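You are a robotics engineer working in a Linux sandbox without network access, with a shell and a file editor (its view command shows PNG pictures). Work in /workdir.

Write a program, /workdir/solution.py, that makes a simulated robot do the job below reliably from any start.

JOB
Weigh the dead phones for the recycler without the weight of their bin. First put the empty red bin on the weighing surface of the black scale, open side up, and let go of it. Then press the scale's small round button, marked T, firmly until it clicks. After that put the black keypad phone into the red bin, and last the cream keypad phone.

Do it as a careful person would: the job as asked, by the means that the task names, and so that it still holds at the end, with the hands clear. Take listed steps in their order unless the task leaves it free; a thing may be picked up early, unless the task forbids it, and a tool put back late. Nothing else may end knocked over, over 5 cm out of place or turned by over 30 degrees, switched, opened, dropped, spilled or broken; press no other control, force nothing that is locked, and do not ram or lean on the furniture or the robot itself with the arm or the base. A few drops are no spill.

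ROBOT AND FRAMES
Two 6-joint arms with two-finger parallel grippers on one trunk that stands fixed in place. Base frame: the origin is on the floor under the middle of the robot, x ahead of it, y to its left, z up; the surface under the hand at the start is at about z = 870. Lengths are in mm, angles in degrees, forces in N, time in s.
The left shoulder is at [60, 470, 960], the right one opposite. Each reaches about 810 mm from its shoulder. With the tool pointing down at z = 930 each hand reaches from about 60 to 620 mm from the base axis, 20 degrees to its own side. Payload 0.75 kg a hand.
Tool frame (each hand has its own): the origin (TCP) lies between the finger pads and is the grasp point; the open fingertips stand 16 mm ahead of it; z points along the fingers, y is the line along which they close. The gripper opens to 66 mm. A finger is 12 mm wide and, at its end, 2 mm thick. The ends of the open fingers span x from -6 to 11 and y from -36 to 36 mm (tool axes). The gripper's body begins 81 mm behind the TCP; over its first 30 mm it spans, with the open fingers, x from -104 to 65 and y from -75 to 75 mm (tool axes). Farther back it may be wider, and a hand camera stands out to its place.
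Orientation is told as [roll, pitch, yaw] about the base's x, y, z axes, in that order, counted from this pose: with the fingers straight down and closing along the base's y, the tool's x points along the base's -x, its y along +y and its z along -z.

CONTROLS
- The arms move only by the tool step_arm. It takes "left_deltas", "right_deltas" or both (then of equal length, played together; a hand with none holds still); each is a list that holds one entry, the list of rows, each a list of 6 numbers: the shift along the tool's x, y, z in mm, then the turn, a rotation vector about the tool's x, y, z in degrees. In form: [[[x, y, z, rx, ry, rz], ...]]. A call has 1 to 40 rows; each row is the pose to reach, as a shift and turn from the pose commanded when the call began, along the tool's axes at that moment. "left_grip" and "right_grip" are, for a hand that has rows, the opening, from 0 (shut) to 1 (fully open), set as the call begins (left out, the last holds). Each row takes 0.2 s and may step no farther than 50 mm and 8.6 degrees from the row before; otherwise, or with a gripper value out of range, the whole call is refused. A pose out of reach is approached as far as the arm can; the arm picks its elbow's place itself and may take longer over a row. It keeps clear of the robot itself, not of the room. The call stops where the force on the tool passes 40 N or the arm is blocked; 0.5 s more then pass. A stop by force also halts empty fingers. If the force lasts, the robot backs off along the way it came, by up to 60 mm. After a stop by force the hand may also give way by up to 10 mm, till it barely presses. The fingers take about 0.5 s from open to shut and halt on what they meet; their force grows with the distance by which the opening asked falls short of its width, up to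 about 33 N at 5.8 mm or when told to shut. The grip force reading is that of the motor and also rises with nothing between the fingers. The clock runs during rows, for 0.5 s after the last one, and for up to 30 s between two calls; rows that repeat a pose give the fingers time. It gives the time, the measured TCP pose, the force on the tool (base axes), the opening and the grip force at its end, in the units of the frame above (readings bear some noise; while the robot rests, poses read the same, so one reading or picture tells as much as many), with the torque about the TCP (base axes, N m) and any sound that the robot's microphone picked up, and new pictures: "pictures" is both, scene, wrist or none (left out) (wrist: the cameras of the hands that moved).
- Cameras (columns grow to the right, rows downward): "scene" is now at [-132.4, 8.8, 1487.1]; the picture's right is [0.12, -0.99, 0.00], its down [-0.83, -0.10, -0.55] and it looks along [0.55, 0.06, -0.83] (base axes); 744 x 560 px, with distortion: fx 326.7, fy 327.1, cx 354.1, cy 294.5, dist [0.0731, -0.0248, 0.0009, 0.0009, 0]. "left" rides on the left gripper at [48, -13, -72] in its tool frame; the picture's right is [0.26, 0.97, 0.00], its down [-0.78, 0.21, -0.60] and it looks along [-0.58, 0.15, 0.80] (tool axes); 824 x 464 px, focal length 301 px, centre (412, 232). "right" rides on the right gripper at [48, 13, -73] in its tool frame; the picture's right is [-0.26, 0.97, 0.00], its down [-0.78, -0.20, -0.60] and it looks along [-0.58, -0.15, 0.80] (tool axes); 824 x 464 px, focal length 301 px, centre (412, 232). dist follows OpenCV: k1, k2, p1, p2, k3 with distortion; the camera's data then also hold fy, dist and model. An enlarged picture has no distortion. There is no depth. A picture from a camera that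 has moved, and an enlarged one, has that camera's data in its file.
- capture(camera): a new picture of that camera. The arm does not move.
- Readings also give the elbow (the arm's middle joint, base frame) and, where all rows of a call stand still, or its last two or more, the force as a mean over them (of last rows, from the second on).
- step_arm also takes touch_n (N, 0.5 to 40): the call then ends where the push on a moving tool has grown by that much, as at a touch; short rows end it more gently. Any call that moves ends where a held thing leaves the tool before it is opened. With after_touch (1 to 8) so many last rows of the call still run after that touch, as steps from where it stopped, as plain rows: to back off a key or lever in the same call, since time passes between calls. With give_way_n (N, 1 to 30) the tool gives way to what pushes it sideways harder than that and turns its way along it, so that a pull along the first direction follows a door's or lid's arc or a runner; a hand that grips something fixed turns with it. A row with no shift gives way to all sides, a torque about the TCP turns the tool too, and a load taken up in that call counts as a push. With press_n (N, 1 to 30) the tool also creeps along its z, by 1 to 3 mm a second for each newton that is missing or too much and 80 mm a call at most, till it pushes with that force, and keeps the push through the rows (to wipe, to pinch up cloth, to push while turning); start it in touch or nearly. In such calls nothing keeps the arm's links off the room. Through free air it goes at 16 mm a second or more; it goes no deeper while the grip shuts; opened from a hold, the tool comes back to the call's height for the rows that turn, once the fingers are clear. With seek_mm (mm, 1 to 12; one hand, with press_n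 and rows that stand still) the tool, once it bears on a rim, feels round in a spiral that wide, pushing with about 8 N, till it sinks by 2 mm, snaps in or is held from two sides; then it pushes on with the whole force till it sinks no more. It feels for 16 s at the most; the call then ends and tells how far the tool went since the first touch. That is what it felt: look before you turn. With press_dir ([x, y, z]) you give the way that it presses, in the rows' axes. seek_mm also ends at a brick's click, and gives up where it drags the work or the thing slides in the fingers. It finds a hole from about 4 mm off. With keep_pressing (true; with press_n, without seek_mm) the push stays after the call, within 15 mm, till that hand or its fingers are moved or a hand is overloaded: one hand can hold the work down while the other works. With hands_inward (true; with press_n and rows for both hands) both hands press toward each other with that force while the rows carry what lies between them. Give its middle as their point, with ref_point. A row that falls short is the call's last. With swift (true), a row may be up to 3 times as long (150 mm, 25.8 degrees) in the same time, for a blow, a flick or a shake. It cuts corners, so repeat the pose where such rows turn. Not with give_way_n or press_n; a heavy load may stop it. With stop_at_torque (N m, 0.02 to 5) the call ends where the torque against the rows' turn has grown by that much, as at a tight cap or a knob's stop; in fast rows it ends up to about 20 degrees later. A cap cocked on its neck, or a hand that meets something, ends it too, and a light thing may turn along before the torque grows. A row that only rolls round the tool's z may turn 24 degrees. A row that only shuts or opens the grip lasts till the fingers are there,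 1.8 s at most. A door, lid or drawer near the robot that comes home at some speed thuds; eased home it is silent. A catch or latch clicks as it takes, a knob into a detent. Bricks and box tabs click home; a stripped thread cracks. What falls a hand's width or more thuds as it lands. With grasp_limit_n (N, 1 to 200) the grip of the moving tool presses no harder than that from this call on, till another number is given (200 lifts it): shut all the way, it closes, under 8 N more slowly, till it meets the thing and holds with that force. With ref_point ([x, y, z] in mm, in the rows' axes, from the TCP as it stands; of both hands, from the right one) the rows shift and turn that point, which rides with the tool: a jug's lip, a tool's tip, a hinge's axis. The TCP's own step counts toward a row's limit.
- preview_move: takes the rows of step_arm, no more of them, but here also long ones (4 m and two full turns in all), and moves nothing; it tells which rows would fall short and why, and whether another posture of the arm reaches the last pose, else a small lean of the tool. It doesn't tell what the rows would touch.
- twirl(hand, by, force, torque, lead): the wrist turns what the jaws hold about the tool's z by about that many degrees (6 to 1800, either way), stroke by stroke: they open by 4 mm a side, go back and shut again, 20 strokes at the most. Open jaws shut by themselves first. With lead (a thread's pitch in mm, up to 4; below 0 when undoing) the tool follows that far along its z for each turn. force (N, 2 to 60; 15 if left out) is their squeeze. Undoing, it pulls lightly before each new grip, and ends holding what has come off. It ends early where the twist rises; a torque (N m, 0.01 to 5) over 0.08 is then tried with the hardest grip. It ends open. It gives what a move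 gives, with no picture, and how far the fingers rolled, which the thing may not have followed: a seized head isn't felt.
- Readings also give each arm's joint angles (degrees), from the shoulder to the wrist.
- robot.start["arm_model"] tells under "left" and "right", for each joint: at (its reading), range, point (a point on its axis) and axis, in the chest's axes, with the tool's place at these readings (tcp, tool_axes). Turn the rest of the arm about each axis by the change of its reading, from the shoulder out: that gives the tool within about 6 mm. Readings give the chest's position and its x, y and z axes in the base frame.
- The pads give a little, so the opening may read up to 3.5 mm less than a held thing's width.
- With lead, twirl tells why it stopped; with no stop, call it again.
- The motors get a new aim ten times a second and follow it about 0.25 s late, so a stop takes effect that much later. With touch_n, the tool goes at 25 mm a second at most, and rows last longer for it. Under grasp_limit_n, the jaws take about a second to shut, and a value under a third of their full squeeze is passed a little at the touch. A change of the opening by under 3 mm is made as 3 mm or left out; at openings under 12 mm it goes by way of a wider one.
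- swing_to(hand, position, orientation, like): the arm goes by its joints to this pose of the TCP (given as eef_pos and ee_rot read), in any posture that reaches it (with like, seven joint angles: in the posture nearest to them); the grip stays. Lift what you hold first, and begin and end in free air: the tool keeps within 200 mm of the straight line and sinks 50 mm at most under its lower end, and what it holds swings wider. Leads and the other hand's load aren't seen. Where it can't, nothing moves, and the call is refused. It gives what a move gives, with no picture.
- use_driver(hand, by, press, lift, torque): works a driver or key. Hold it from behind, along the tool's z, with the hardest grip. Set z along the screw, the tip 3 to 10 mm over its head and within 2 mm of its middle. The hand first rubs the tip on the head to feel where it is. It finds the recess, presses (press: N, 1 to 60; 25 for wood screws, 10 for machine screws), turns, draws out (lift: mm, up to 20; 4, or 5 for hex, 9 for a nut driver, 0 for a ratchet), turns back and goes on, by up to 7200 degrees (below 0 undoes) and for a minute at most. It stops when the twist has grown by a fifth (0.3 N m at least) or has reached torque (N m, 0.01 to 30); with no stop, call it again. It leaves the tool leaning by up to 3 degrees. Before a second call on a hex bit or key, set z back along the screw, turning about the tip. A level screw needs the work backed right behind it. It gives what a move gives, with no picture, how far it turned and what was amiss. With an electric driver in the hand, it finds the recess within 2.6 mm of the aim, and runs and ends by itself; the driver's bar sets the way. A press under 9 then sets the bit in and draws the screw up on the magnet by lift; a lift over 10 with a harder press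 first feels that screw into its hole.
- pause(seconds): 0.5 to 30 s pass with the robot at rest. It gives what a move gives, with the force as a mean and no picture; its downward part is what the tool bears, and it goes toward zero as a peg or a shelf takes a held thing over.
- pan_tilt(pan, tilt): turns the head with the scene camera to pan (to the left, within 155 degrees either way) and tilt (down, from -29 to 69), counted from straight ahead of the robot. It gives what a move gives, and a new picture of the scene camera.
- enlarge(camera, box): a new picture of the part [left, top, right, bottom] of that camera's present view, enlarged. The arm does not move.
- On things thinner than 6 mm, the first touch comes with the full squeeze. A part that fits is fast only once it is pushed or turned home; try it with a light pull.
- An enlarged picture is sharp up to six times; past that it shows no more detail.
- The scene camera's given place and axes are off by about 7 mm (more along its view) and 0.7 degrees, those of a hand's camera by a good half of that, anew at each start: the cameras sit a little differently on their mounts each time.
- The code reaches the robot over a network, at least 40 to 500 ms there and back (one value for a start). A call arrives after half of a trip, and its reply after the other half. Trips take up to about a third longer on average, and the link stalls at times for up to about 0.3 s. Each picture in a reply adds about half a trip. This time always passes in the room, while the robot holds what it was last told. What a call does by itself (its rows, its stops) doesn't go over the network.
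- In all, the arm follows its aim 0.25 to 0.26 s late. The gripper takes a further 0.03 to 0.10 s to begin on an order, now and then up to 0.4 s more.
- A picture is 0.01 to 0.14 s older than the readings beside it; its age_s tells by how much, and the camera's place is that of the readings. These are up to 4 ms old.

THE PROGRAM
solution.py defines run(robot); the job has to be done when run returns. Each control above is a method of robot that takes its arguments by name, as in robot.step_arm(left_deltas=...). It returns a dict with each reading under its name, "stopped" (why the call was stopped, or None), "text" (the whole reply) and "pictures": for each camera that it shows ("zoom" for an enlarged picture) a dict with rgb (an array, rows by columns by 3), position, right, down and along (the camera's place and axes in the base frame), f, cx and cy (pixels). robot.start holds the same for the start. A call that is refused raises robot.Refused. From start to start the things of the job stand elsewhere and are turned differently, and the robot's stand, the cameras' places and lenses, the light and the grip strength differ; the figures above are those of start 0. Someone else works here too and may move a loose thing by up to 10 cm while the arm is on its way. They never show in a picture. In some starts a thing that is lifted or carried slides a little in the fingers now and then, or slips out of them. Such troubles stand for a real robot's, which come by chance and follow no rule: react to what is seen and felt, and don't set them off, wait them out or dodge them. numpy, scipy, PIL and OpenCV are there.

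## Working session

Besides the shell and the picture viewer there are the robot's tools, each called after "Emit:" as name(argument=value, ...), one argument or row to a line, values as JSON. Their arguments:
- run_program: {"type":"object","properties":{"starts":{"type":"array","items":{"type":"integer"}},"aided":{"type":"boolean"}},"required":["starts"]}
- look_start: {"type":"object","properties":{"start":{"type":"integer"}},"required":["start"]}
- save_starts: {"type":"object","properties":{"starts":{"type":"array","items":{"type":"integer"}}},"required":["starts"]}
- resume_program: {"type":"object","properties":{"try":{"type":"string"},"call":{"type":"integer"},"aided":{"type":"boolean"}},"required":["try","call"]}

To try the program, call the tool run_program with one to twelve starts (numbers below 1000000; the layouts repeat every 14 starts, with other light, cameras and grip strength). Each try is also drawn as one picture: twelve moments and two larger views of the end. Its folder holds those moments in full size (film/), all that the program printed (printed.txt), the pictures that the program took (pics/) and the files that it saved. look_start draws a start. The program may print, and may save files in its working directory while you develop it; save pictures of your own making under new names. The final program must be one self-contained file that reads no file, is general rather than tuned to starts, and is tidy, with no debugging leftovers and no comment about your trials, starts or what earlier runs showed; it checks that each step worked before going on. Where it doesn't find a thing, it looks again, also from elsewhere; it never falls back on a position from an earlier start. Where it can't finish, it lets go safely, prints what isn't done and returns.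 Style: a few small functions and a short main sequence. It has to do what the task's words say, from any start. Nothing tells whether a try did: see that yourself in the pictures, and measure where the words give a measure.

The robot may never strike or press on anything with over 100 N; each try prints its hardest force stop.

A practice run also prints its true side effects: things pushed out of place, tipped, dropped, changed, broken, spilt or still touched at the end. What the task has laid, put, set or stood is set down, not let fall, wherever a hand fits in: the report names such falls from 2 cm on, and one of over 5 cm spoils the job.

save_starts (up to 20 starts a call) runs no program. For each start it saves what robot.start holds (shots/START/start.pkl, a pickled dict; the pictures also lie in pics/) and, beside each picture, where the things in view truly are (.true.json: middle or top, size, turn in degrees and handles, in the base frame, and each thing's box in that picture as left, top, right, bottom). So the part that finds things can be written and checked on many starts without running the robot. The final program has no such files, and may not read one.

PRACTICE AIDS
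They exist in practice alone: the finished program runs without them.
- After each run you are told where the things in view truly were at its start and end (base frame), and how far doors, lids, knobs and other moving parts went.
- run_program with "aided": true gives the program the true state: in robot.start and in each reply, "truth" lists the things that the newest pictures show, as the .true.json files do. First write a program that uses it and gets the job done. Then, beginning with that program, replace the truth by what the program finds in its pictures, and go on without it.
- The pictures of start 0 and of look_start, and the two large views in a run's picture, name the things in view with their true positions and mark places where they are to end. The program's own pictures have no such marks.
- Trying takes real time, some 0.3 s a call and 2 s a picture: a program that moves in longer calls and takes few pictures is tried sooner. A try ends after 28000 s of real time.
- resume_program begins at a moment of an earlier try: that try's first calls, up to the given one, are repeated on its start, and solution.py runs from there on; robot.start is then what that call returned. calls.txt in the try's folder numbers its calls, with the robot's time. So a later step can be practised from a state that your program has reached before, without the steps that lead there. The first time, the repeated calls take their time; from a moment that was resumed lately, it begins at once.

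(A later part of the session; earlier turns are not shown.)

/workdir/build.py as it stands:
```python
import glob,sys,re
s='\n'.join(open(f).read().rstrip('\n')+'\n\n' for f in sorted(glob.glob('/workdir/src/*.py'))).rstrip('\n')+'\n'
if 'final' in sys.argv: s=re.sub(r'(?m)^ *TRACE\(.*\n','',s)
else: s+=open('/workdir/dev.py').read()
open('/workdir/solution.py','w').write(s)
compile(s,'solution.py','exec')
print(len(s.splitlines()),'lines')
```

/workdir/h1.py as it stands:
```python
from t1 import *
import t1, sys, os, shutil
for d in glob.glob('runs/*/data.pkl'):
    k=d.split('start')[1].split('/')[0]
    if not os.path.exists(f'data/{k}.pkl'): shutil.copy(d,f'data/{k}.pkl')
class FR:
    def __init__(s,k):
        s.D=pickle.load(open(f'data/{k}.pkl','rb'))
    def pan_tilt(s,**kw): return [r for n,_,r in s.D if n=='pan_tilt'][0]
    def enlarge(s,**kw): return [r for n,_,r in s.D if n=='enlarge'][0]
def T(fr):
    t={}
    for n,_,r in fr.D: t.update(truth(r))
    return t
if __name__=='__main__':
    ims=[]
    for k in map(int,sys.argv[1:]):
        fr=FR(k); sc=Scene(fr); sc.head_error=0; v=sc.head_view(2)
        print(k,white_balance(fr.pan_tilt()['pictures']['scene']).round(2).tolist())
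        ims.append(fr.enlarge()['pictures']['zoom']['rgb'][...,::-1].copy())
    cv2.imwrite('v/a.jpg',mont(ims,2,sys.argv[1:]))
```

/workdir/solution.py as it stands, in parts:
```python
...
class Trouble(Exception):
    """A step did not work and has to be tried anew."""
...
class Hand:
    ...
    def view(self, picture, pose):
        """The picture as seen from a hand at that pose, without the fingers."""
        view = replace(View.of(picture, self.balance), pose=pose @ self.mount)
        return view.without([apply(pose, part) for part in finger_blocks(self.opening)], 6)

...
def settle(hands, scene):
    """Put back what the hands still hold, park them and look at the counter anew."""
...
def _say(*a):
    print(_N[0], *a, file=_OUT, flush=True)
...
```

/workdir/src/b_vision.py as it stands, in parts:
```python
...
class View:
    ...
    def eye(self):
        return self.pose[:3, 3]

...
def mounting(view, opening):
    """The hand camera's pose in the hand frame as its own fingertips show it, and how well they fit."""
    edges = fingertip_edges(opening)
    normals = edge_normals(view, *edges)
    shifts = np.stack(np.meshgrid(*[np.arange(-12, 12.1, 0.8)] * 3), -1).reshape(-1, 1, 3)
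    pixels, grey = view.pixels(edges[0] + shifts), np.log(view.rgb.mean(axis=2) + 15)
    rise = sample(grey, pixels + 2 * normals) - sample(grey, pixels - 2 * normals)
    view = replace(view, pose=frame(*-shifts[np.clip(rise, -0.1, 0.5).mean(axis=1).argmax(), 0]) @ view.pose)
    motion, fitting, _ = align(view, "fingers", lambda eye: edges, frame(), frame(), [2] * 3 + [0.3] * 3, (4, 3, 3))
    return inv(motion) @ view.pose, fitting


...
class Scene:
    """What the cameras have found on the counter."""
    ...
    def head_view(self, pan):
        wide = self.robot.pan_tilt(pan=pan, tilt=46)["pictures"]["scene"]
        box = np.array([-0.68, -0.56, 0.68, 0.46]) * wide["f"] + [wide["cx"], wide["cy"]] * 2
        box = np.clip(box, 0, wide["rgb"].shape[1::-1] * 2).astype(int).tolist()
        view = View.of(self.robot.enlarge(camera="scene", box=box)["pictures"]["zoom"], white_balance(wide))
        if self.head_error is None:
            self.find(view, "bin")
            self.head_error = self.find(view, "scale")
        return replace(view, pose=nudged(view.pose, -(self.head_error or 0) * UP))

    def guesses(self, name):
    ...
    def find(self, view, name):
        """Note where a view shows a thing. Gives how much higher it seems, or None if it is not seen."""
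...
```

```bash
cd /workdir && cat src/e_steps.py dev.py lg.py
```

```text
# ---------------------------------------------------------------- the steps

def raised(pose, height):
    return nudged(pose, (height - pose[2, 3]) * UP)


def overhead(hand, scene, pose):
    """The pose lifted above what stands on the counter, and drawn back from the cabinet."""
    pose = raised(pose, max(OVERHEAD_Z, pose[2, 3]))
    gap = scene["cabinet"].gap(apply(hand.within_reach(pose, SPARE_REACH), hand.points(FULL_OPENING))).min()
    return hand.within_reach(nudged(pose, min(gap - 25, 0) * scene["cabinet"].pose[:3, 0]), SPARE_REACH)


def travel(hand, scene, goal):
    hand.follow(route(hand, goal, scene.others(hand.load and hand.load.name) + [scene.counter]))


def rise(hand, scene):
    if hand.pose[2, 3] < OVERHEAD_Z - 15:
        hand.go(hand.within_reach(raised(hand.pose, OVERHEAD_Z), SPARE_REACH), 7)


def park(hand, scene):
    rise(hand, scene)
    travel(hand, scene, hand.home)


def look_at(hand, scene, thing, pose):
    """A picture of a thing from some way back along the fingers, with the hand turned as in pose."""
    ahead, back = min(thing.size[0] / 3, 33), 85 if hand.load else 135
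    lookout = nudged(pose, thing.place + thing.size[2] * UP - pose[:3, 3]) @ frame(-ahead, 0, back)
    travel(hand, scene, overhead(hand, scene, hand.within_reach(lookout, SPARE_REACH, back)))
    return hand.picture()


def approach(hand, scene, thing, pose, hiding):
    """Bring the fingertips to a pose at a thing, looking at it from afar and twice more on the way down."""
    top = thing.place[2] + thing.size[2]
    picture = look_at(hand, scene, thing, pose)
    scene.confirm(scene.things.get(thing.name, scene["bin"]))
    hand.sight(picture, thing, hiding, 45)
    hand.go(hand.within_reach(raised(pose, max(OVERHEAD_Z, top + 80)), SPARE_REACH))
    for height in (60, 22):
        hand.go(raised(pose, top + height))
        hand.sight(hand.picture(), thing, hiding, 20)
    hand.go(raised(pose, top + 12))
    hand.go(pose, 6, free=False)


def pick(hand, scene, thing, plan):
    hand.grip(grip_opening(thing))
    approach(hand, scene, thing, plan.grasp, [] if thing.name == "bin" else scene.others(thing.name, "cabinet"))
    hand.grip(0)
    hand.load, hand.hold = thing, plan.hold @ inv(plan.grasp) @ hand.pose
    hand.go(nudged(hand.pose, 18 * UP), 5, free=False)
    hand.check_load(hand.picture())
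    rise(hand, scene)


def let_go(hand, scene, place, yaw):
    hand.grip(release_opening(hand.load))
    scene.note(replace(hand.load, place=place, yaw=yaw))
    hand.load = None
    rise(hand, scene)


def set_down(hand, scene, site, planned):
    """Carry the load to a site, lower it near the planned spot and let go."""
    if site.name == "bin":
        picture = look_at(hand, scene, site, planned @ hand.hold)
        hand.check_load(picture)
        hand.sight(picture, site, [], 45)
    spot = plan_release(hand, scene, site, planned)
    travel(hand, scene, overhead(hand, scene, spot @ hand.hold))
    picture = hand.picture()
    hand.check_load(picture)
    if site.name == "bin":
        hand.sight(picture, site, [], 20)
    hand.go(hand.within_reach(raised(spot @ hand.hold, OVERHEAD_Z - 15), SPARE_REACH))
    hand.go(nudged(spot @ hand.hold, -2 * UP), 6, free=False)
    floor = site.place[2] + {"scale": SEAT[2], "bin": BIN_WALL, "counter": 0}[site.name]
    let_go(hand, scene, np.r_[spot[:2, 3], floor], heading(spot[:, 0]))


def transfer(scene, thing, plan):
    TRACE('plan', thing.name, plan)
    pick(plan.hand, scene, thing, plan)
    set_down(plan.hand, scene, plan.site, plan.spot)


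def nearest(hands, thing):
    return min(hands, key=lambda hand: norm(thing.place - hand.shoulder))


def best_plan(hands, scene, thing, site, taker=None):
    near = [hand for hand in hands if hand is nearest(hands, thing) or norm(thing.place - hand.shoulder) < 740]
    return min((plan_transfer(hand, scene, thing, site, taker) for hand in near), key=lambda plan: plan.cost)


def plan_stowing(hands, scene, phone):
    """A plan that takes a phone to the bin, or to a place on the counter from where that is much easier."""
    direct = best_plan(hands, scene, phone, scene["bin"])
    if direct.cost < 75:
        return direct
    relay = best_plan(hands, scene, phone, scene.counter, nearest(hands, scene["bin"]))
    moved = replace(phone, place=np.r_[relay.spot[:2, 3], COUNTER_Z], yaw=heading(relay.spot[:, 0]))
    onward = best_plan(hands, scene, moved, scene["bin"])
    TRACE('relay', direct.cost, relay.cost, onward.cost)
    return relay if 20 + relay.cost / 2 + onward.cost < direct.cost else direct


def bin_seated(scene, slack):
    """Whether the bin stands squarely on the weighing surface, clear of the display and the button."""
    x, y, _ = scene["scale"].local(scene["bin"].place) - SEAT
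    return max(-x - 10, x - 18, abs(y) - 18, abs(wrap(scene["bin"].yaw - scene["scale"].yaw, 180)) - 8) < slack


def place_bin(hands, scene, slack=8.0):
    """Put the bin on the scale, unless it already stands there."""
    if not bin_seated(scene, slack):
        transfer(scene, scene["bin"], best_plan(hands, scene, scene["bin"], scene["scale"]))
        settle(hands, scene)
        TRACE('seat', scene["scale"].local(scene["bin"].place) - SEAT, scene["bin"].yaw - scene["scale"].yaw)
    if not bin_seated(scene, slack):
        raise Trouble("the bin does not stand squarely on the scale")


def press_tare(hands, scene):
    place_bin(hands, scene)
    pose, _, hand = min(((*plan_press(hand, scene), hand) for hand in hands), key=lambda plan: plan[1])
    hand.grip(0)
    hand.clicked = False
    approach(hand, scene, Thing("display", scene["scale"].world(DISPLAY), scene["scale"].yaw), pose, [scene["bin"]])
    for depth in range(10, 51, 8):
        hand.follow(nudged(pose, -depth * UP)[None], free=False)
        if hand.clicked:
            hand.follow(nudged(pose, 10 * UP)[None], free=False)
            return
    raise Trouble("the button did not click")


def seen_in_bin(hand, scene, name):
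    """Whether a hand camera shows a phone in the bin, from any of three sides."""
    for turn in (0, 35, -35):
        picture = look_at(hand, scene, scene["bin"], frame(yaw=heading(scene["bin"].place - hand.shoulder) + turn))
        hand.sight(picture, scene["bin"], [], 45)
        if scene.find_in_bin(hand.view(picture, hand.pose), name):
            return True
    return False


def scout(hands, scene, name):
    """Search the counter with the hand cameras for a phone that the head camera does not see."""
    for hand in hands:
        for x in (-220, -110, 0, 100):
            mark = Thing(name, scene.counter.world(np.array([x, 200 * hand.side, 70])))
            picture = look_at(hand, scene, mark, scene.counter.pose)
            if scene.find(hand.view(picture, hand.pose), name) is not None:
                break
        park(hand, scene)
        if name not in scene.unseen:
            return
    raise Trouble(f"the {name} is not to be seen")


def stow(hands, scene, name):
    """Put a phone in the bin, by way of a handier place on the counter if no hand can do so at once."""
    hand = nearest(hands, scene["bin"])
    for _ in range(4):
        if scene.stowed(name) or name in scene.unseen:
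            if seen_in_bin(hand, scene, name):
                return
            scene.forget(name)
        settle(hands, scene)
        place_bin(hands, scene)
        if name in scene.unseen:
            scout(hands, scene, name)
        plan = plan_stowing(hands, scene, scene[name])
        transfer(scene, scene[name], plan)
        hand = plan.hand
    raise Trouble(f"the {name} is not in the bin")


def settle(hands, scene):
    """Put back what the hands still hold, park them and look at the counter anew."""
    for hand, other in (hands, hands[::-1]):
        if hand.mount is None:
            hand.calibrate()
        if not hand.shift.any():
            # Most of a hand's measured shift is the head camera's error, which both hands share.
            hand.shift = other.shift
    away = [hand for hand in hands if norm(hand.pose[:2, 3] - hand.home[:2, 3]) > 60]
    for hand in away:
        if hand.load and hand.holding():
            rise(hand, scene)
            set_down(hand, scene, scene["scale"] if hand.load.name == "bin" else scene.counter, hand.load.pose)
        hand.load = None
        park(hand, scene)
    if away or scene.unseen:
        scene.survey()


def attempt(step, hands, scene):
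    for _ in range(5):
        try:
            settle(hands, scene)
            step(hands, scene)
            return True
        except Trouble as trouble:
            print(f"Setback: {trouble}")
    return False


def give_up(hands, scene):
    """Put back what the hands hold or, failing that, lower it where it is until it rests and let go."""
    if not attempt(settle, hands, scene):
        for hand in filter(lambda hand: hand.load, hands):
            with suppress(Trouble):
                hand.go(raised(hand.pose, COUNTER_Z + hand.hold[2, 3]), 3, free=False)
            with suppress(Trouble):
                hand.grip(release_opening(hand.load))
                rise(hand, scene)


def run(robot):
    scene, hands = Scene(robot), [Hand(robot, "left"), Hand(robot, "right")]
    steps = {"put the bin on the scale": partial(place_bin, slack=0.0),
             "press the tare button": press_tare,
             "put the black phone in the bin": partial(stow, name="black phone"),
             "put the cream phone in the bin": partial(stow, name="cream phone"),
             "leave the bin on the scale with the hands clear": place_bin}
    for index, step in enumerate(steps.values()):
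        if not attempt(step, hands, scene):
            give_up(hands, scene)
            print("Not done:", "; ".join(list(steps)[index:]))
            return


# ---------------------------------------------------------------- dev hooks
import pickle as _pickle, time as _time, traceback as _tb
_LOG, _OUT, _N = [], open("log.txt", "w"), [0]
np.set_printoptions(precision=1, suppress=True, linewidth=200)
def _say(*a):
    print(_N[0], *a, file=_OUT, flush=True)
def _draw(view, thing, motion, tag):
    im = np.uint8(np.clip(view.rgb * 1.2, 0, 255))[..., ::-1].copy()
    im[view.clear == 0] //= 2
    e = thing_edges(thing, view.eye)[0]
    for pts, col in ((e, (255, 128, 0)), (apply(motion, e), (0, 255, 0))):
        for p in view.pixels(pts):
            cv2.circle(im, tuple(int(v) for v in p * 16), 12, col, -1, cv2.LINE_AA, 4)
    cv2.imwrite(f"o{_N[0]:03d}_{tag}.jpg", im)
def TRACE(kind, *a):
    if kind in ("sight", "load"):
        hand, view, thing, motion, score, fitting = a
        d = coordinates(inv(thing.pose) @ motion @ thing.pose)
        _say(kind, hand.name, thing.name, "moved", d, f"score {score:.2f} fit {fitting:.2f}", "prior", hand.shift, hand.twist)
        _draw(view, thing, motion, kind)
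        _LOG.append((kind, dict(n=_N[0], hand=hand.name, thing=(thing.name, thing.place, thing.yaw), motion=motion, pose=hand.pose, read=hand.read_pose, mount=hand.mount, balance=hand.balance, hold=hand.hold, load=hand.load and (hand.load.name, hand.load.place, hand.load.yaw), opening=hand.opening), None))
    elif kind == "plan":
        p = a[1]
        _say("PLAN", a[0], p.hand.name, f"{p.cost:.0f} hold", coordinates(p.hold), "grasp", coordinates(p.grasp), p.site.name, coordinates(inv(p.site.pose) @ p.spot))
    elif kind == "find":
        if a[5] < 0.65: _say(kind, *a)
    elif kind == "stowed":
        _say("stowed", a[1].name, a[1].place - a[3].place, f"{a[1].yaw - a[3].yaw:.1f} certainty {a[2]:.2f}")
        _draw(a[0], a[3], a[1].pose @ inv(a[3].pose), kind)
    else:
        _say(kind, *a)
class _Proxy:
    def __init__(s, robot):
        s.r, s.start, s.Refused = robot, robot.start, robot.Refused
    def __getattr__(s, name):
        def call(**kw):
            r = getattr(s.r, name)(**kw); _N[0] += 1
            _LOG.append((name, kw, {k: ({c: {q: w for q, w in p.items() if q != "rgb"} for c, p in v.items()} if k == "pictures" else v) for k, v in r.items()}))
            if name == "step_arm":
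                h = "left" if "left_deltas" in kw else "right"
                extra = [l for l in r["text"].splitlines() if "sound" in l.lower() or "click" in l or "thud" in l]
                _say(h[0], len(kw[h + "_deltas"][0]), "t", r["time_s"], r[h + "_eef_pos"], "F", r[h + "_wrist_force"], "o", r[h + "_opening"], r["stopped"] or "", *extra)
            return r
        return call
_follow, _survey, _run = Hand.follow, Scene.survey, run
def _f(self, poses, free=True):
    _follow(self, poses, free)
    goal = self.within_reach(poses[-1])
    _say("   miss", (self.pose - goal)[:3, 3], turn_of(self.pose @ inv(goal)))
def _s(self):
    try:
        _survey(self)
    finally:
        _say("SURVEY", {n[:5]: tuple(int(round(v)) for v in (*t.place, t.yaw)) for n, t in self.things.items()})
        _LOG.append(("survey", dict(n=_N[0], things={n: (t.place, t.yaw) for n, t in self.things.items()}), None))
Hand.follow, Scene.survey = _f, _s
def run(robot):
    try:
        _run(_Proxy(robot))
    except Exception:
        print(_tb.format_exc()[-900:])
    finally:
        _pickle.dump(_LOG, open("log.pkl", "wb"))
import sys,re
# compact log: merge miss lines, drop trivial routes
out=[]
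for l in open(sys.argv[1]+'/log.txt'):
    l=re.sub(r'\s+',' ',l.strip()).replace('[ ','[').replace(' ]',']')
    if ' route [[0. 0. 0. 0.3' in l: continue
    if ' miss ' in l: out[-1]+=' | '+l.split(' miss ')[1]; continue
    l=re.sub(r'(\d\.\d\d)\d+',r'\1',l)
    out.append(l)
lo,hi=(int(sys.argv[2]),int(sys.argv[3])) if len(sys.argv)>3 else (0,9999)
brief='b' in sys.argv
for l in out:
    n=l.split()[0]
    if n.isdigit() and lo<=int(n)<=hi:
        if brief and re.match(r'\d+ [lr] \d',l) and 'stopped' not in l and 'sound' not in l.lower(): continue
        print(l[:230])
```

```bash
cd /workdir && sed -i 's/np.arange(-12, 12.1, 0.8)/np.arange(-15, 15.1, 1.0)/' src/b_vision.py && export OMP_NUM_THREADS=1 OPENBLAS_NUM_THREADS=1 && python build.py && cat h5.py | head -30 && timeout 500 python h5.py | tail -30
```

```text
1228 lines
from h1 import *
ims=[];labs=[]
for k in sorted(int(f[5:-4]) for f in glob.glob('data/*.pkl')):
    fr=FR(k); out=[]
    for n,kw,r in fr.D:
        if n!='capture': continue
        h=kw['camera']; p=r['pictures'][h]; v=View.of(p,white_balance(p))
        if h+'_eef_pos' in r: rp=readpose(r,h)
        else:
            st=pickle.load(open('shots/0/start.pkl','rb')); rp=v.pose@inv(inv(readpose(st,h))@View.of(st['pictures'][h],1).pose)
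        v=replace(v,pose=inv(rp)@v.pose); m,f=mounting(v,66.)
        out.append(f'{h[0]} {f:.2f} {np.int32(np.round((m-v.pose)[:3,3]))}')
        if f<0.81 or (k==38 and h=='right'):
            im=p['rgb'][...,::-1].copy()
            for q in replace(v,pose=m).pixels(fingertip_edges(66.)[0]): cv2.circle(im,tuple(np.int32(q*16)),16,(0,255,0),-1,cv2.LINE_AA,4)
            ims.append(im[90:330,170:650]); labs.append(f'{k}{h[0]} {f:.2f}')
    print(k,' | '.join(out))
cv2.imwrite('v/a.jpg',mont(ims,3,labs))
34 l 1.00 [-1 -1  1] | r 1.00 [ 4 -1  0]
38 l 1.00 [-4 -1  4] | r 1.00 [-3  2  4]
39 l 1.00 [-1  3  6] | r 0.99 [-3  2  8]
42 l 0.83 [-4  1  2] | r 0.94 [-1  6  2]
43 l 1.00 [-6  5  8] | r 0.99 [3 5 1]
44 l 1.00 [3 3 2] | r 1.00 [-2  1  6]
45 l 0.99 [ 2 -2 -2] | r 0.99 [ 1 -3 -5]
46 l 0.99 [-2  0  6] | r 1.00 [3 1 2]
47 l 0.85 [-1  1  8] | r 0.74 [-2 -1 -1] | r 0.75 [-2 -1 -1] | r 0.78 [-2 -1 -1]
48 l 1.00 [ 8  0 -6] | r 1.00 [0 4 0]
49 l 1.00 [-5 -3  5] | r 1.00 [ 2 -1 -1]
50 l 1.00 [-6 -2  5] | r 1.00 [-6  2  0]
51 l 1.00 [ -1   5 -10] | r 1.00 [-4  4  5]
52 l 0.82 [-3 -1 -1] | r 0.97 [1 3 1]
53 l 1.00 [-3  2  0] | r 0.99 [3 2 0]
54 l 1.00 [-3  2 10] | r 1.00 [-3 -3 -3]
55 l 1.00 [-2 -1 -3] | r 0.99 [-3 -6  2]
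56 l 0.79 [ 2  4 -1] | l 0.75 [2 4 0] | l 0.89 [2 4 0] | r 1.00 [-3  3  3]
57 l 0.99 [1 5 0] | r 1.00 [1 2 0]
58 l 1.00 [-2 -4  3] | r 1.00 [-1 -2 -7]
62 l 1.00 [ 1  0 -1] | r 1.00 [-5 -2  5]
64 l 1.00 [ 8  2 -2] | r 0.99 [-1 -1  4]
66 l 0.74 [-1 -1  7] | l 0.67 [-1 -1  7] | l 1.00 [-1 -1  7] | r 1.00 [-3 -3 -2]
67 l 1.00 [ 0 -1 -3] | r 0.99 [0 1 2]
68 l 1.00 [ 1 -1  2] | r 1.00 [0 1 3]
69 l 1.00 [-6 -2 10] | r 1.00 [ 3  0 -4]
81 l 1.00 [-3  4  0] | r 0.99 [-1  2  1]
```

Emit:
run_program(
  starts=[38,34,39],
)

```text
start 38: the program ran to its end; ended at 231 s after 121 calls; force stops 0; side effects: none; picture: runs/014_start38/film.png
truly, at the start (base frame, mm): scrap bin middle [502.0, 227.0, 915.0], turned 4.0 degrees; parts scale pan top [494.0, 5.0, 888.0], turned -93.0 degrees; parts scale tare button middle [387.0, -45.0, 889.0], slid to -0.0 (shut 0.0, open 2.0); black keypad phone middle [578.0, -256.0, 877.0], turned 19.0 degrees; cream keypad phone middle [437.0, -182.0, 876.0], turned 96.0 degrees; rubber stamp middle [306.0, -206.0, 909.0], turned 89.0 degrees; parts scale middle [476.0, 6.0, 879.0], turned -93.0 degrees
truly, at the end (base frame, mm): scrap bin middle [500.0, 3.0, 933.0], turned 87.0 degrees; parts scale tare button middle [387.0, -45.0, 889.0], slid to -0.0 (shut 0.0, open 2.0); black keypad phone middle [510.0, -5.0, 899.0], turned -36.0 degrees; cream keypad phone middle [514.0, -5.0, 912.0], turned 142.0 degrees; rubber stamp middle [306.0, -206.0, 909.0], turned 89.0 degrees
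truly, parts that move: parts scale tare button slides from 0 (shut) to 2 (open) mm: -0 at the start, -0 to 2 on the way, -0 at the end; top left parts cabinet drawer slides from 0 (shut) to 125 (open) mm: 0 at the start, 0 to 0 on the way, 0 at the end; middle left parts cabinet drawer slides from 0 (shut) to 125 (open) mm: 0 at the start, 0 to 0 on the way, 0 at the end; top second parts cabinet drawer slides from 0 (shut) to 125 (open) mm: 0 at the start, 0 to 0 on the way, 0 at the end; bottom left parts cabinet drawer slides from 0 (shut) to 125 (open) mm: 0 at the start, 0 to 0 on the way, 0 at the end; middle second parts cabinet drawer slides from 0 (shut) to 125 (open) mm: 0 at the start, 0 to 0 on the way, 0 at the end; bottom second parts cabinet drawer slides from 0 (shut) to 125 (open) mm: 0 at the start, 0 to 0 on the way, 0 at the end; top third parts cabinet drawer slides from 0 (shut) to 125 (open) mm: 0 at the start, 0 to 0 on the way, 0 at the end
Setback: the bin is not where it was expected

start 34: the program ran to its end; ended at 250 s after 109 calls; force stops 0; side effects: none; picture: runs/014_start34/film.png
truly, at the start (base frame, mm): scrap bin middle [382.0, 206.0, 915.0], turned -32.0 degrees; parts scale pan top [439.0, -11.0, 888.0], turned -86.0 degrees; parts scale tare button middle [340.0, -73.0, 889.0], slid to -0.0 (shut 0.0, open 2.0); black keypad phone middle [576.0, -200.0, 877.0], turned -175.0 degrees; cream keypad phone middle [429.0, -200.0, 876.0], turned 108.0 degrees; rubber stamp middle [278.0, -243.0, 909.0], turned 96.0 degrees; parts scale middle [421.0, -12.0, 879.0], turned -86.0 degrees
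truly, at the end (base frame, mm): scrap bin middle [444.0, -12.0, 933.0], turned -86.0 degrees; parts scale tare button middle [340.0, -73.0, 889.0], slid to -0.0 (shut 0.0, open 2.0); black keypad phone middle [443.0, -15.0, 899.0], turned 179.0 degrees; cream keypad phone middle [452.0, -28.0, 912.0], turned 144.0 degrees; rubber stamp middle [278.0, -243.0, 909.0], turned 96.0 degrees
truly, parts that move: parts scale tare button slides from 0 (shut) to 2 (open) mm: -0 at the start, -0 to 2 on the way, -0 at the end; top left parts cabinet drawer slides from 0 (shut) to 125 (open) mm: 0 at the start, 0 to 0 on the way, 0 at the end; middle left parts cabinet drawer slides from 0 (shut) to 125 (open) mm: 0 at the start, 0 to 0 on the way, 0 at the end; top second parts cabinet drawer slides from 0 (shut) to 125 (open) mm: 0 at the start, 0 to 0 on the way, 0 at the end; middle second parts cabinet drawer slides from 0 (shut) to 125 (open) mm: 0 at the start, 0 to 0 on the way, 0 at the end; bottom left parts cabinet drawer slides from 0 (shut) to 125 (open) mm: 0 at the start, 0 to 0 on the way, 0 at the end; top stock chest drawer slides from 0 (shut) to 445 (open) mm: 0 at the start, 0 to 0 on the way, 0 at the end; bottom second parts cabinet drawer slides from 0 (shut) to 125 (open) mm: 0 at the start, 0 to 0 on the way, 0 at the end

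start 39: the program ran to its end; ended at 254 s after 110 calls; force stops 0; side effects: none; picture: runs/014_start39/film.png
truly, at the start (base frame, mm): scrap bin middle [530.0, 199.0, 915.0], turned 180.0 degrees; parts scale pan top [503.0, -4.0, 888.0], turned -92.0 degrees; parts scale tare button middle [397.0, -55.0, 889.0], slid to -0.0 (shut 0.0, open 2.0); black keypad phone middle [520.0, -164.0, 877.0], turned -141.0 degrees; cream keypad phone middle [390.0, -240.0, 876.0], turned 33.0 degrees; rubber stamp middle [317.0, -217.0, 909.0], turned 90.0 degrees; parts scale middle [485.0, -3.0, 879.0], turned -92.0 degrees
truly, at the end (base frame, mm): scrap bin middle [506.0, -7.0, 933.0], turned 84.0 degrees; parts scale tare button middle [397.0, -55.0, 889.0], slid to -0.0 (shut 0.0, open 2.0); black keypad phone middle [505.0, -34.0, 899.0], turned 174.0 degrees; cream keypad phone middle [515.0, -27.0, 912.0], turned -39.0 degrees; rubber stamp middle [317.0, -217.0, 909.0], turned 90.0 degrees
truly, parts that move: parts scale tare button slides from 0 (shut) to 2 (open) mm: -0 at the start, -0 to 2 on the way, -0 at the end; top left parts cabinet drawer slides from 0 (shut) to 125 (open) mm: 0 at the start, 0 to 0 on the way, 0 at the end; middle left parts cabinet drawer slides from 0 (shut) to 125 (open) mm: 0 at the start, 0 to 0 on the way, 0 at the end; top second parts cabinet drawer slides from 0 (shut) to 125 (open) mm: 0 at the start, 0 to 0 on the way, 0 at the end; middle second parts cabinet drawer slides from 0 (shut) to 125 (open) mm: 0 at the start, 0 to 0 on the way, 0 at the end; bottom left parts cabinet drawer slides from 0 (shut) to 125 (open) mm: 0 at the start, 0 to 0 on the way, 0 at the end; bottom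 second parts cabinet drawer slides from 0 (shut) to 125 (open) mm: 0 at the start, 0 to 0 on the way, 0 at the end; top third parts cabinet drawer slides from 0 (shut) to 125 (open) mm: 0 at the start, 0 to 0 on the way, 0 at the end
```

```bash
cd /workdir && python lg.py runs/014_start38 0 999 b | cut -c1-190; echo; python lg.py runs/014_start34 0 999 b | grep -E 'sight|load|seat|find' | cut -c1-160
```

```text
6 SURVEY {'bin': (498, 226, 870, 94), 'scale': (473, 4, 870, -3), 'cabin': (727, -25, 870, -2), 'stamp': (300, -212, 870, 0), 'black': (570, -259, 870, 108), 'cream': (428, -186, 870, -175)}
6 PLAN bin left 8 hold [72. -0. 50. -90. 17.1 0.] grasp [492.2 298. 920. 4.5 17.1 0.] scale [22. 0. 18. 180. 0. 0.]
11 confirm bin [-7.4 -2.7 0.] 0.87
11 sight left bin moved [-10.8 7.2 3.6 -1.6 3.1 1.9] score 0.86 fit 0.98 prior [0. 0. 0.] [0. 0. 0.]
14 sight left bin moved [-2. -2.3 2.3 0.5 0.8 -0.2] score 0.75 fit 1.00 prior [-1.3 -2.3 -2.9] [3.3 -1.7 1.6]
16 sight left bin moved [-24.2 -0.4 1.9 0.3 1.2 0.] score 0.58 fit 0.51 prior [-2.3 -2.6 -4.1] [4.1 -1.4 1.1]
20 SURVEY {'bin': (471, 200, 870, 94), 'scale': (466, 4, 870, -3), 'cabin': (727, -25, 870, -2), 'stamp': (300, -214, 870, -6), 'black': (570, -259, 870, 109), 'cream': (428, -186, 870, -175
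20 PLAN bin left 6 hold [72. -0. 50. -90. 13.1 0.] grasp [465.9 271.7 920. 4.4 13.1 0.] scale [22. 0. 18. -180. 0. 0.]
25 confirm bin [0.1 -0. 0.] 0.87
25 sight left bin moved [5.6 -4.1 -0.9 -0.5 -0.6 0.6] score 0.85 fit 0.98 prior [-2.3 -2.6 -4.1] [4.1 -1.4 1.1]
28 sight left bin moved [-3. -1.7 0.6 0.6 0.5 -0.3] score 0.74 fit 1.00 prior [-8.6 -6.5 -3.8] [3.5 -2.1 1.6]
30 sight left bin moved [-1.4 -1.1 0.5 0.6 0.3 -0.1] score 0.66 fit 1.00 prior [-8.9 -4.8 -3.8] [4. -1.8 0.9]
36 release [-6.4 34.1 -199.8 -5.6 6.4] 2.71
45 SURVEY {'bin': (490, 0, 888, 178), 'scale': (466, 4, 870, -2), 'cabin': (726, -25, 870, -2), 'stamp': (300, -214, 870, -6), 'black': (570, -259, 870, 109), 'cream': (428, -186, 870, -175)
45 seat [2. -2.3 -0.] 179.92
50 confirm bin [0.4 0.6 0.] 0.16
50 sight right display moved [17.8 7.4 5.3 0.7 -3.6 1.] score 0.82 fit 1.00 prior [-2.3 -2.6 -4.1] [0. 0. 0.]
53 sight right display moved [-2.5 3.6 -4.4 1.1 1.6 -1.1] score 0.75 fit 1.00 prior [-12.9 -6.5 -4.8] [-0.9 3.6 -0.7]
55 sight right display moved [-2.5 1. -0.1 0.3 -0.2 -0.1] score 0.71 fit 0.98 prior [-13.6 -11.3 -1.5] [0.2 2. -1.8]
63 SURVEY {'bin': (490, 0, 888, 177), 'scale': (466, 4, 870, -2), 'cabin': (726, -25, 870, -2), 'stamp': (300, -214, 870, -6), 'black': (570, -259, 870, 109), 'cream': (428, -186, 870, -175)
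63 PLAN black phone right 50 hold [-2.1 0. 3.2 0. -24.6 0.] grasp [570.3 -261.4 873.2 108.5 -24.6 0.] bin [-12.2 7.8 16.6 -124. 0. 0.]
68 confirm black phone [0.1 -0.1 0.] 0.77
68 sight right black phone moved [-18.5 12.6 -12.6 -3.2 4.9 3.1] score 0.74 fit 1.00 prior [-11.4 -12.4 -1.6] [0.3 2.2 -2.1]
71 sight right black phone moved [1.7 -4.5 -2.9 0.4 -0.4 -0.6] score 0.75 fit 1.00 prior [-5. -3.7 4.6] [5.8 0.8 1.4]
73 sight right black phone moved [0. 1.1 -0.8 0.6 -0.2 -0.1] score 0.73 fit 0.99 prior [-8.2 -5.9 7.6] [5.3 1.2 0.9]
78 load right black phone moved [-2.1 1.2 0.5 1.2 -0.3 0.4] score 0.67 fit 0.92 prior [-7.1 -5.5 8.3] [5. 1.2 0.3]
81 load right black phone moved [0.1 -0.1 -0.1 -0.1 -0. 0.1] score 0.56 fit 0.82 prior [-7.1 -5.5 8.3] [5. 1.2 0.3]
81 sight right bin moved [-6.8 -6.1 9.8 -0.6 2.4 -0.7] score 0.58 fit 0.82 prior [-7.1 -5.5 8.3] [5. 1.2 0.3]
81 release [-12.3 8.6 -123.1 -1.1 14.1] 39.07
81 route [[-6.2 -5. 0.9 0.4 -46.4 -44.6 38.9 0.2]] 0.77 [0. 0.8]
83 load right black phone moved [0. -0. -0. 0.1 -0.1 -0.2] score 0.56 fit 0.84 prior [-7.1 -10.1 1.1] [4.4 3.7 0.8]
83 sight right bin moved [2. -4.6 1.6 0.8 -0.2 -2.3] score 0.72 fit 0.93 prior [-7.1 -10.1 1.1] [4.4 3.7 0.8]
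89 sight right bin moved [-3.4 7. 2.3 -1.2 0.2 -0.] score 0.76 fit 0.94 prior [-5.7 -10.4 -0.2] [2.2 3.5 -0.1]
89 in bin black phone 1234 4137 1234
92 SURVEY {'bin': (490, 0, 888, 178), 'scale': (466, 4, 870, -2), 'cabin': (726, -25, 870, -2), 'stamp': (300, -214, 870, -6), 'black': (502, -9, 891, 54), 'cream': (428, -186, 870, -175)}
92 PLAN cream phone right 25 hold [-2.7 0. 3. 180. -22.6 0.] grasp [430.7 -185.7 873. 5.4 -22.6 0.] bin [-10.5 15.1 23. 53.5 0.2 0.]
97 confirm cream phone [0.1 0. 0.] 0.67
97 sight right cream phone moved [-8.5 -11.4 3.3 2.6 1. -1.1] score 0.82 fit 0.97 prior [-6.6 -4.7 -2.3] [2.1 3.8 1.1]
100 sight right cream phone moved [4.6 -1.7 0.7 0.7 -0.6 0.3] score 0.75 fit 0.97 prior [-12.4 -9.9 -4.] [1. 4.6 -1.5]
102 sight right cream phone moved [-0.1 -1.7 -0.6 0.6 -0.4 0.2] score 0.73 fit 0.94 prior [-8.4 -11.7 -4.5] [1.4 4.1 -2.3]
107 load right cream phone moved [0.8 1.3 -0.2 0.4 -0.3 0.3] score 0.76 fit 0.81 prior [-8.6 -13.6 -3.9] [1.7 3.7 -2.8]
110 load right cream phone moved [-0. -0. 0. 0.1 0.1 0.1] score 0.61 fit 0.81 prior [-8.6 -13.6 -3.9] [1.7 3.7 -2.8]
110 sight right bin moved [-0.4 13.2 -3.3 -3.5 -0.5 1.2] score 0.73 fit 0.88 prior [-8.6 -13.6 -3.9] [1.7 3.7 -2.8]
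110 release [-14.5 7.8 55.3 4.5 0.4] 15.84
110 route [[-3.4 -5. 2.3 0.7 -51.1 -36.9 38.4 0.3]] 0.36 [0. 0.4]
112 load right cream phone moved [0.1 -0.1 -0. 0.1 -0.2 -0.3] score 0.57 fit 0.83 prior [-7.4 -6. -1.9] [2.7 3.2 0.8]
112 sight right bin moved [1.4 -5.2 -2.4 0.9 0.3 -0.7] score 0.72 fit 0.93 prior [-7.4 -6. -1.9] [2.7 3.2 0.8]
118 sight right bin moved [-4.2 6.6 3.3 -1.4 0.3 0.] score 0.76 fit 0.94 prior [-5.6 -10.1 0.4] [2.1 3.5 -0.2]
118 in bin cream phone 561 4180 1344
121 SURVEY {'bin': (490, 1, 888, 177), 'scale': (466, 4, 870, -2), 'cabin': (726, -25, 870, -2), 'stamp': (300, -214, 870, -6), 'black': (502, -9, 891, 54), 'cream': (504, -8, 891, -127)}

12 sight left bin moved [15.5 -7.4 -0.3 -1.4 -1.7 0.4] score 0.72 fit 0.95 prior [0. 0. 0.] [0. 0. 0.]
15 sight left bin moved [3.5 3. -4.1 0.2 1.2 0.6] score 0.80 fit 1.00 prior [-11.7 -2.7 0.8] [-1.6 0.6 1.4]
17 sight left bin moved [0.9 0.6 0.5 0.2 -0.2 0.2] score 0.73 fit 1.00 prior [-14.4 -8.9 3.3] [-1. -0.6 1.2]
33 seat [-0.3 -2.4 0.] -0.20
38 sight right display moved [-19.1 2.8 -0.9 -1.8 4.3 1.5] score 0.74 fit 1.00 prior [-14.6 -9.5 3.] [0. 0. 0.]
41 sight right display moved [-2.4 -0.9 2.1 0.3 1. 1.4] score 0.72 fit 1.00 prior [-4.5 -9.4 0.8] [-1.2 -4.4 1.9]
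43 sight right display moved [-2.5 1.1 0.7 -0.1 -1. 0.4] score 0.58 fit 0.98 prior [-3.5 -7. -0.] [-2.5 -5.4 1.7]
56 sight right black phone moved [-11. -14.1 5.4 -0. 0.6 -4.1] score 0.75 fit 1.00 prior [-0.6 -7.7 -0.4] [-3. -4.4 1.8]
59 sight right black phone moved [2.3 -0.8 -0.6 0.1 -0.3 -0.1] score 0.75 fit 1.00 prior [-6.3 1.5 -5.1] [-2.7 -0.2 1.9]
61 sight right black phone moved [0.8 -1. 0.7 -0.2 0.5 -0.3] score 0.71 fit 1.00 prior [-6.7 -0.4 -4.5] [-3.1 -0.1 1.8]
66 load right black phone moved [-0.1 0.9 -0.6 -0.5 0.2 -0.1] score 0.60 fit 0.92 prior [-7.5 -1.5 -5.2] [-2.6 0.2 2.1]
69 load right black phone moved [0.4 -0. -0.1 -0. 0.2 0.3] score 0.53 fit 0.91 prior [-7.5 -1.5 -5.2] [-2.6 0.2 2.1]
69 sight right bin moved [-7.5 4.6 -0.4 0.9 1.1 0.9] score 0.50 fit 1.00 prior [-7.5 -1.5 -5.2] [-2.6 0.2 2.1]
71 load right black phone moved [0.2 0. -0. 0. 0.1 0.1] score 0.60 fit 0.90 prior [-4.1 -3.2 -3.9] [-3.4 -1. 1.1]
71 sight right bin moved [0.1 -1.9 1.4 -0.1 -0.1 -0.9] score 0.57 fit 1.00 prior [-4.1 -3.2 -3.9] [-3.4 -1. 1.1]
77 sight right bin moved [-7.9 2.6 0.3 0.7 2.4 -0.1] score 0.74 fit 0.92 prior [-3.9 -3.1 -5.4] [-2.5 -0.8 1.2]
85 sight right cream phone moved [-1. -2.4 -3.6 -1.3 1. -0.7] score 0.79 fit 0.94 prior [-5.7 -5.5 -7.9] [-2.3 -3.2 0.5]
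88 sight right cream phone moved [0.6 0.7 -0.7 -0.4 1.4 0.3] score 0.78 fit 0.97 prior [-3.6 -7.1 -3.2] [-3.2 -2.5 1.8]
90 sight right cream phone moved [-0.1 0.3 -0. -0.2 0.3 0.5] score 0.74 fit 0.94 prior [-1.5 -6. -2.4] [-3.4 -1. 2.2]
95 load right cream phone moved [-0.4 -0.1 -0.2 -0.2 0.2 0.4] score 0.76 fit 0.83 prior [-1.4 -6. -2.4] [-3. -0.6 2.4]
98 load right cream phone moved [0. -0.1 0.1 0.2 0. -0.] score 0.64 fit 0.83 prior [-1.4 -6. -2.4] [-3. -0.6 2.4]
98 sight right bin moved [-5.8 -2.8 0.8 1.7 0.5 -1.4] score 0.67 fit 0.93 prior [-1.4 -6. -2.4] [-3. -0.6 2.4]
100 load right cream phone moved [0. 0. -0. -0. -0. -0.1] score 0.65 fit 0.82 prior [1.8 -5.9 -4.4] [-1.6 -1. 0.7]
100 sight right bin moved [4.2 -0.1 -0.4 -0.3 -0.1 1.] score 0.62 fit 0.92 prior [1.8 -5.9 -4.4] [-1.6 -1. 0.7]
106 sight right bin moved [-5.4 1.3 1.9 0.5 1.1 0.1] score 0.72 fit 0.90 prior [-2.4 -4.2 -3.7] [-2.6 -1. 1.]
```

View /workdir/runs/014_start38/film.png

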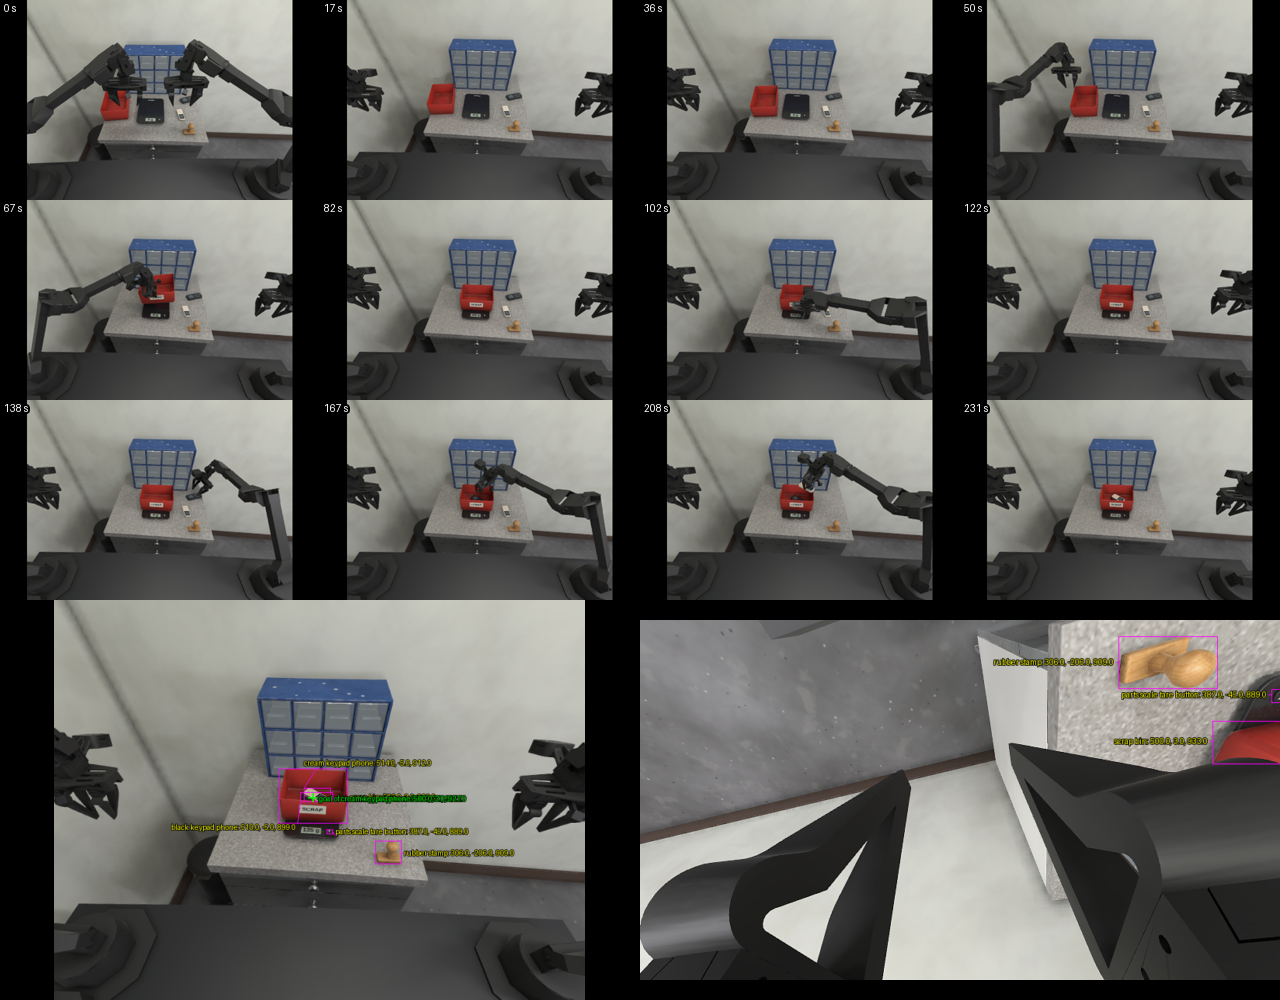

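```bash
cd /workdir && python - <<'E'
p='src/b_vision.py'; s=open(p).read()
s=s.replace('''            self.head_error = self.find(view, "scale")
''','''            self.head_error = self.find(view, "scale")
            self.unseen |= {"bin", "scale"}
''')
open(p,'w').write(s)
E
python build.py && cat >> solution.py <<'E'

# forced test: head camera cannot see the black phone; putting the cream phone in the bin always fails
_find = Scene.find
def _ff(self, view, name):
    if name == "black phone" and view.eye[2] > 1400:
        return None
    r = _find(self, view, name)
    if view.eye[2] < 1400:
        _say("SCOUT", r, self.things.get(name))
    return r
Scene.find = _ff
_pr = plan_release
def plan_release(hand, scene, site, planned):
    if hand.load.name == "cream phone" and site.name == "bin":
        raise Trouble("forced")
    return _pr(hand, scene, site, planned)
def attempt(step, hands, scene):
    for _ in range(2):
        try:
            settle(hands, scene)
            step(hands, scene)
            return True
        except Trouble as trouble:
            print(f"Setback: {trouble}")
    return False
E
```

```text
1229 lines
```

Emit:
run_program(
  starts=[39,32],
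)

```text
start 39: the program ran to its end; ended at 421 s after 199 calls; force stops 0; side effects: none; picture: runs/015_start39/film.png
truly, at the start (base frame, mm): scrap bin middle [530.0, 199.0, 915.0], turned 180.0 degrees; parts scale pan top [503.0, -4.0, 888.0], turned -92.0 degrees; parts scale tare button middle [397.0, -55.0, 889.0], slid to -0.0 (shut 0.0, open 2.0); black keypad phone middle [520.0, -164.0, 877.0], turned -141.0 degrees; cream keypad phone middle [390.0, -240.0, 876.0], turned 33.0 degrees; rubber stamp middle [317.0, -217.0, 909.0], turned 90.0 degrees; parts scale middle [485.0, -3.0, 879.0], turned -92.0 degrees
truly, at the end (base frame, mm): scrap bin middle [498.0, 12.0, 933.0], turned 82.0 degrees; parts scale tare button middle [386.0, -27.0, 889.0], slid to -0.0 (shut 0.0, open 2.0); black keypad phone middle [509.0, -185.0, 877.0], turned -140.0 degrees; cream keypad phone middle [390.0, -240.0, 876.0], turned 33.0 degrees; rubber stamp middle [317.0, -217.0, 909.0], turned 90.0 degrees
truly, parts that move: parts scale tare button slides from 0 (shut) to 2 (open) mm: -0 at the start, -0 to 2 on the way, -0 at the end; top left parts cabinet drawer slides from 0 (shut) to 125 (open) mm: 0 at the start, 0 to 0 on the way, 0 at the end; middle left parts cabinet drawer slides from 0 (shut) to 125 (open) mm: 0 at the start, 0 to 0 on the way, 0 at the end; top second parts cabinet drawer slides from 0 (shut) to 125 (open) mm: 0 at the start, 0 to 0 on the way, 0 at the end; middle second parts cabinet drawer slides from 0 (shut) to 125 (open) mm: 0 at the start, 0 to 0 on the way, 0 at the end; bottom left parts cabinet drawer slides from 0 (shut) to 125 (open) mm: 0 at the start, 0 to 0 on the way, 0 at the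 end; bottom second parts cabinet drawer slides from 0 (shut) to 125 (open) mm: 0 at the start, 0 to 0 on the way, 0 at the end; top third parts cabinet drawer slides from 0 (shut) to 125 (open) mm: 0 at the start, 0 to 0 on the way, 0 at the end
Setback: the bin is not where it was expected
Setback: the black phone is not where it was expected
Not done: put the black phone in the bin; put the cream phone in the bin; leave the bin on the scale with the hands clear

start 32: the program ran to its end; ended at 319 s after 148 calls; force stops 0; side effects: none; picture: runs/015_start32/film.png
truly, at the start (base frame, mm): scrap bin middle [502.0, 250.0, 915.0], turned -153.0 degrees; parts scale pan top [479.0, 38.0, 888.0], turned -89.0 degrees; parts scale tare button middle [375.0, -18.0, 889.0], slid to -0.0 (shut 0.0, open 2.0); black keypad phone middle [554.0, -133.0, 877.0], turned -108.0 degrees; cream keypad phone middle [346.0, -90.0, 876.0], turned 91.0 degrees; rubber stamp middle [303.0, -183.0, 909.0], turned 93.0 degrees; parts scale middle [461.0, 38.0, 879.0], turned -89.0 degrees; top left parts cabinet drawer middle [714.0, 187.0, 1104.0], slid to 0.0 (shut 0.0, open 125.0); top second parts cabinet drawer middle [715.0, 90.0, 1104.0], slid to 0.0 (shut 0.0, open 125.0); middle left parts cabinet drawer middle [714.0, 187.0, 1007.0], slid to 0.0 (shut 0.0, open 125.0); top right parts cabinet drawer middle [717.0, -104.0, 1104.0], slid to 0.0 (shut 0.0, open 125.0)
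truly, at the end (base frame, mm): scrap bin middle [483.0, 40.0, 933.0], turned -89.0 degrees; parts scale tare button middle [375.0, -18.0, 889.0], slid to -0.0 (shut 0.0, open 2.0); black keypad phone middle [462.0, -157.0, 877.0], turned -108.0 degrees; cream keypad phone middle [346.0, -90.0, 876.0], turned 91.0 degrees; rubber stamp middle [303.0, -183.0, 909.0], turned 93.0 degrees
truly, parts that move: parts scale tare button slides from 0 (shut) to 2 (open) mm: -0 at the start, -0 to 2 on the way, -0 at the end; top left parts cabinet drawer slides from 0 (shut) to 125 (open) mm: 0 at the start, 0 to 0 on the way, 0 at the end; top second parts cabinet drawer slides from 0 (shut) to 125 (open) mm: 0 at the start, 0 to 0 on the way, 0 at the end; middle left parts cabinet drawer slides from 0 (shut) to 125 (open) mm: 0 at the start, 0 to 0 on the way, 0 at the end; top right parts cabinet drawer slides from 0 (shut) to 125 (open) mm: 0 at the start, 0 to 0 on the way, 0 at the end; middle second parts cabinet drawer slides from 0 (shut) to 125 (open) mm: 0 at the start, 0 to 0 on the way, 0 at the end; bottom left parts cabinet drawer slides from 0 (shut) to 125 (open) mm: 0 at the start, 0 to 0 on the way, 0 at the end; top third parts cabinet drawer slides from 0 (shut) to 125 (open) mm: 0 at the start, 0 to 0 on the way, 0 at the end
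Setback: the black phone is not where it was expected
Setback: the black phone is not where it was expected
Not done: put the black phone in the bin; put the cream phone in the bin; leave the bin on the scale with the hands clear
```

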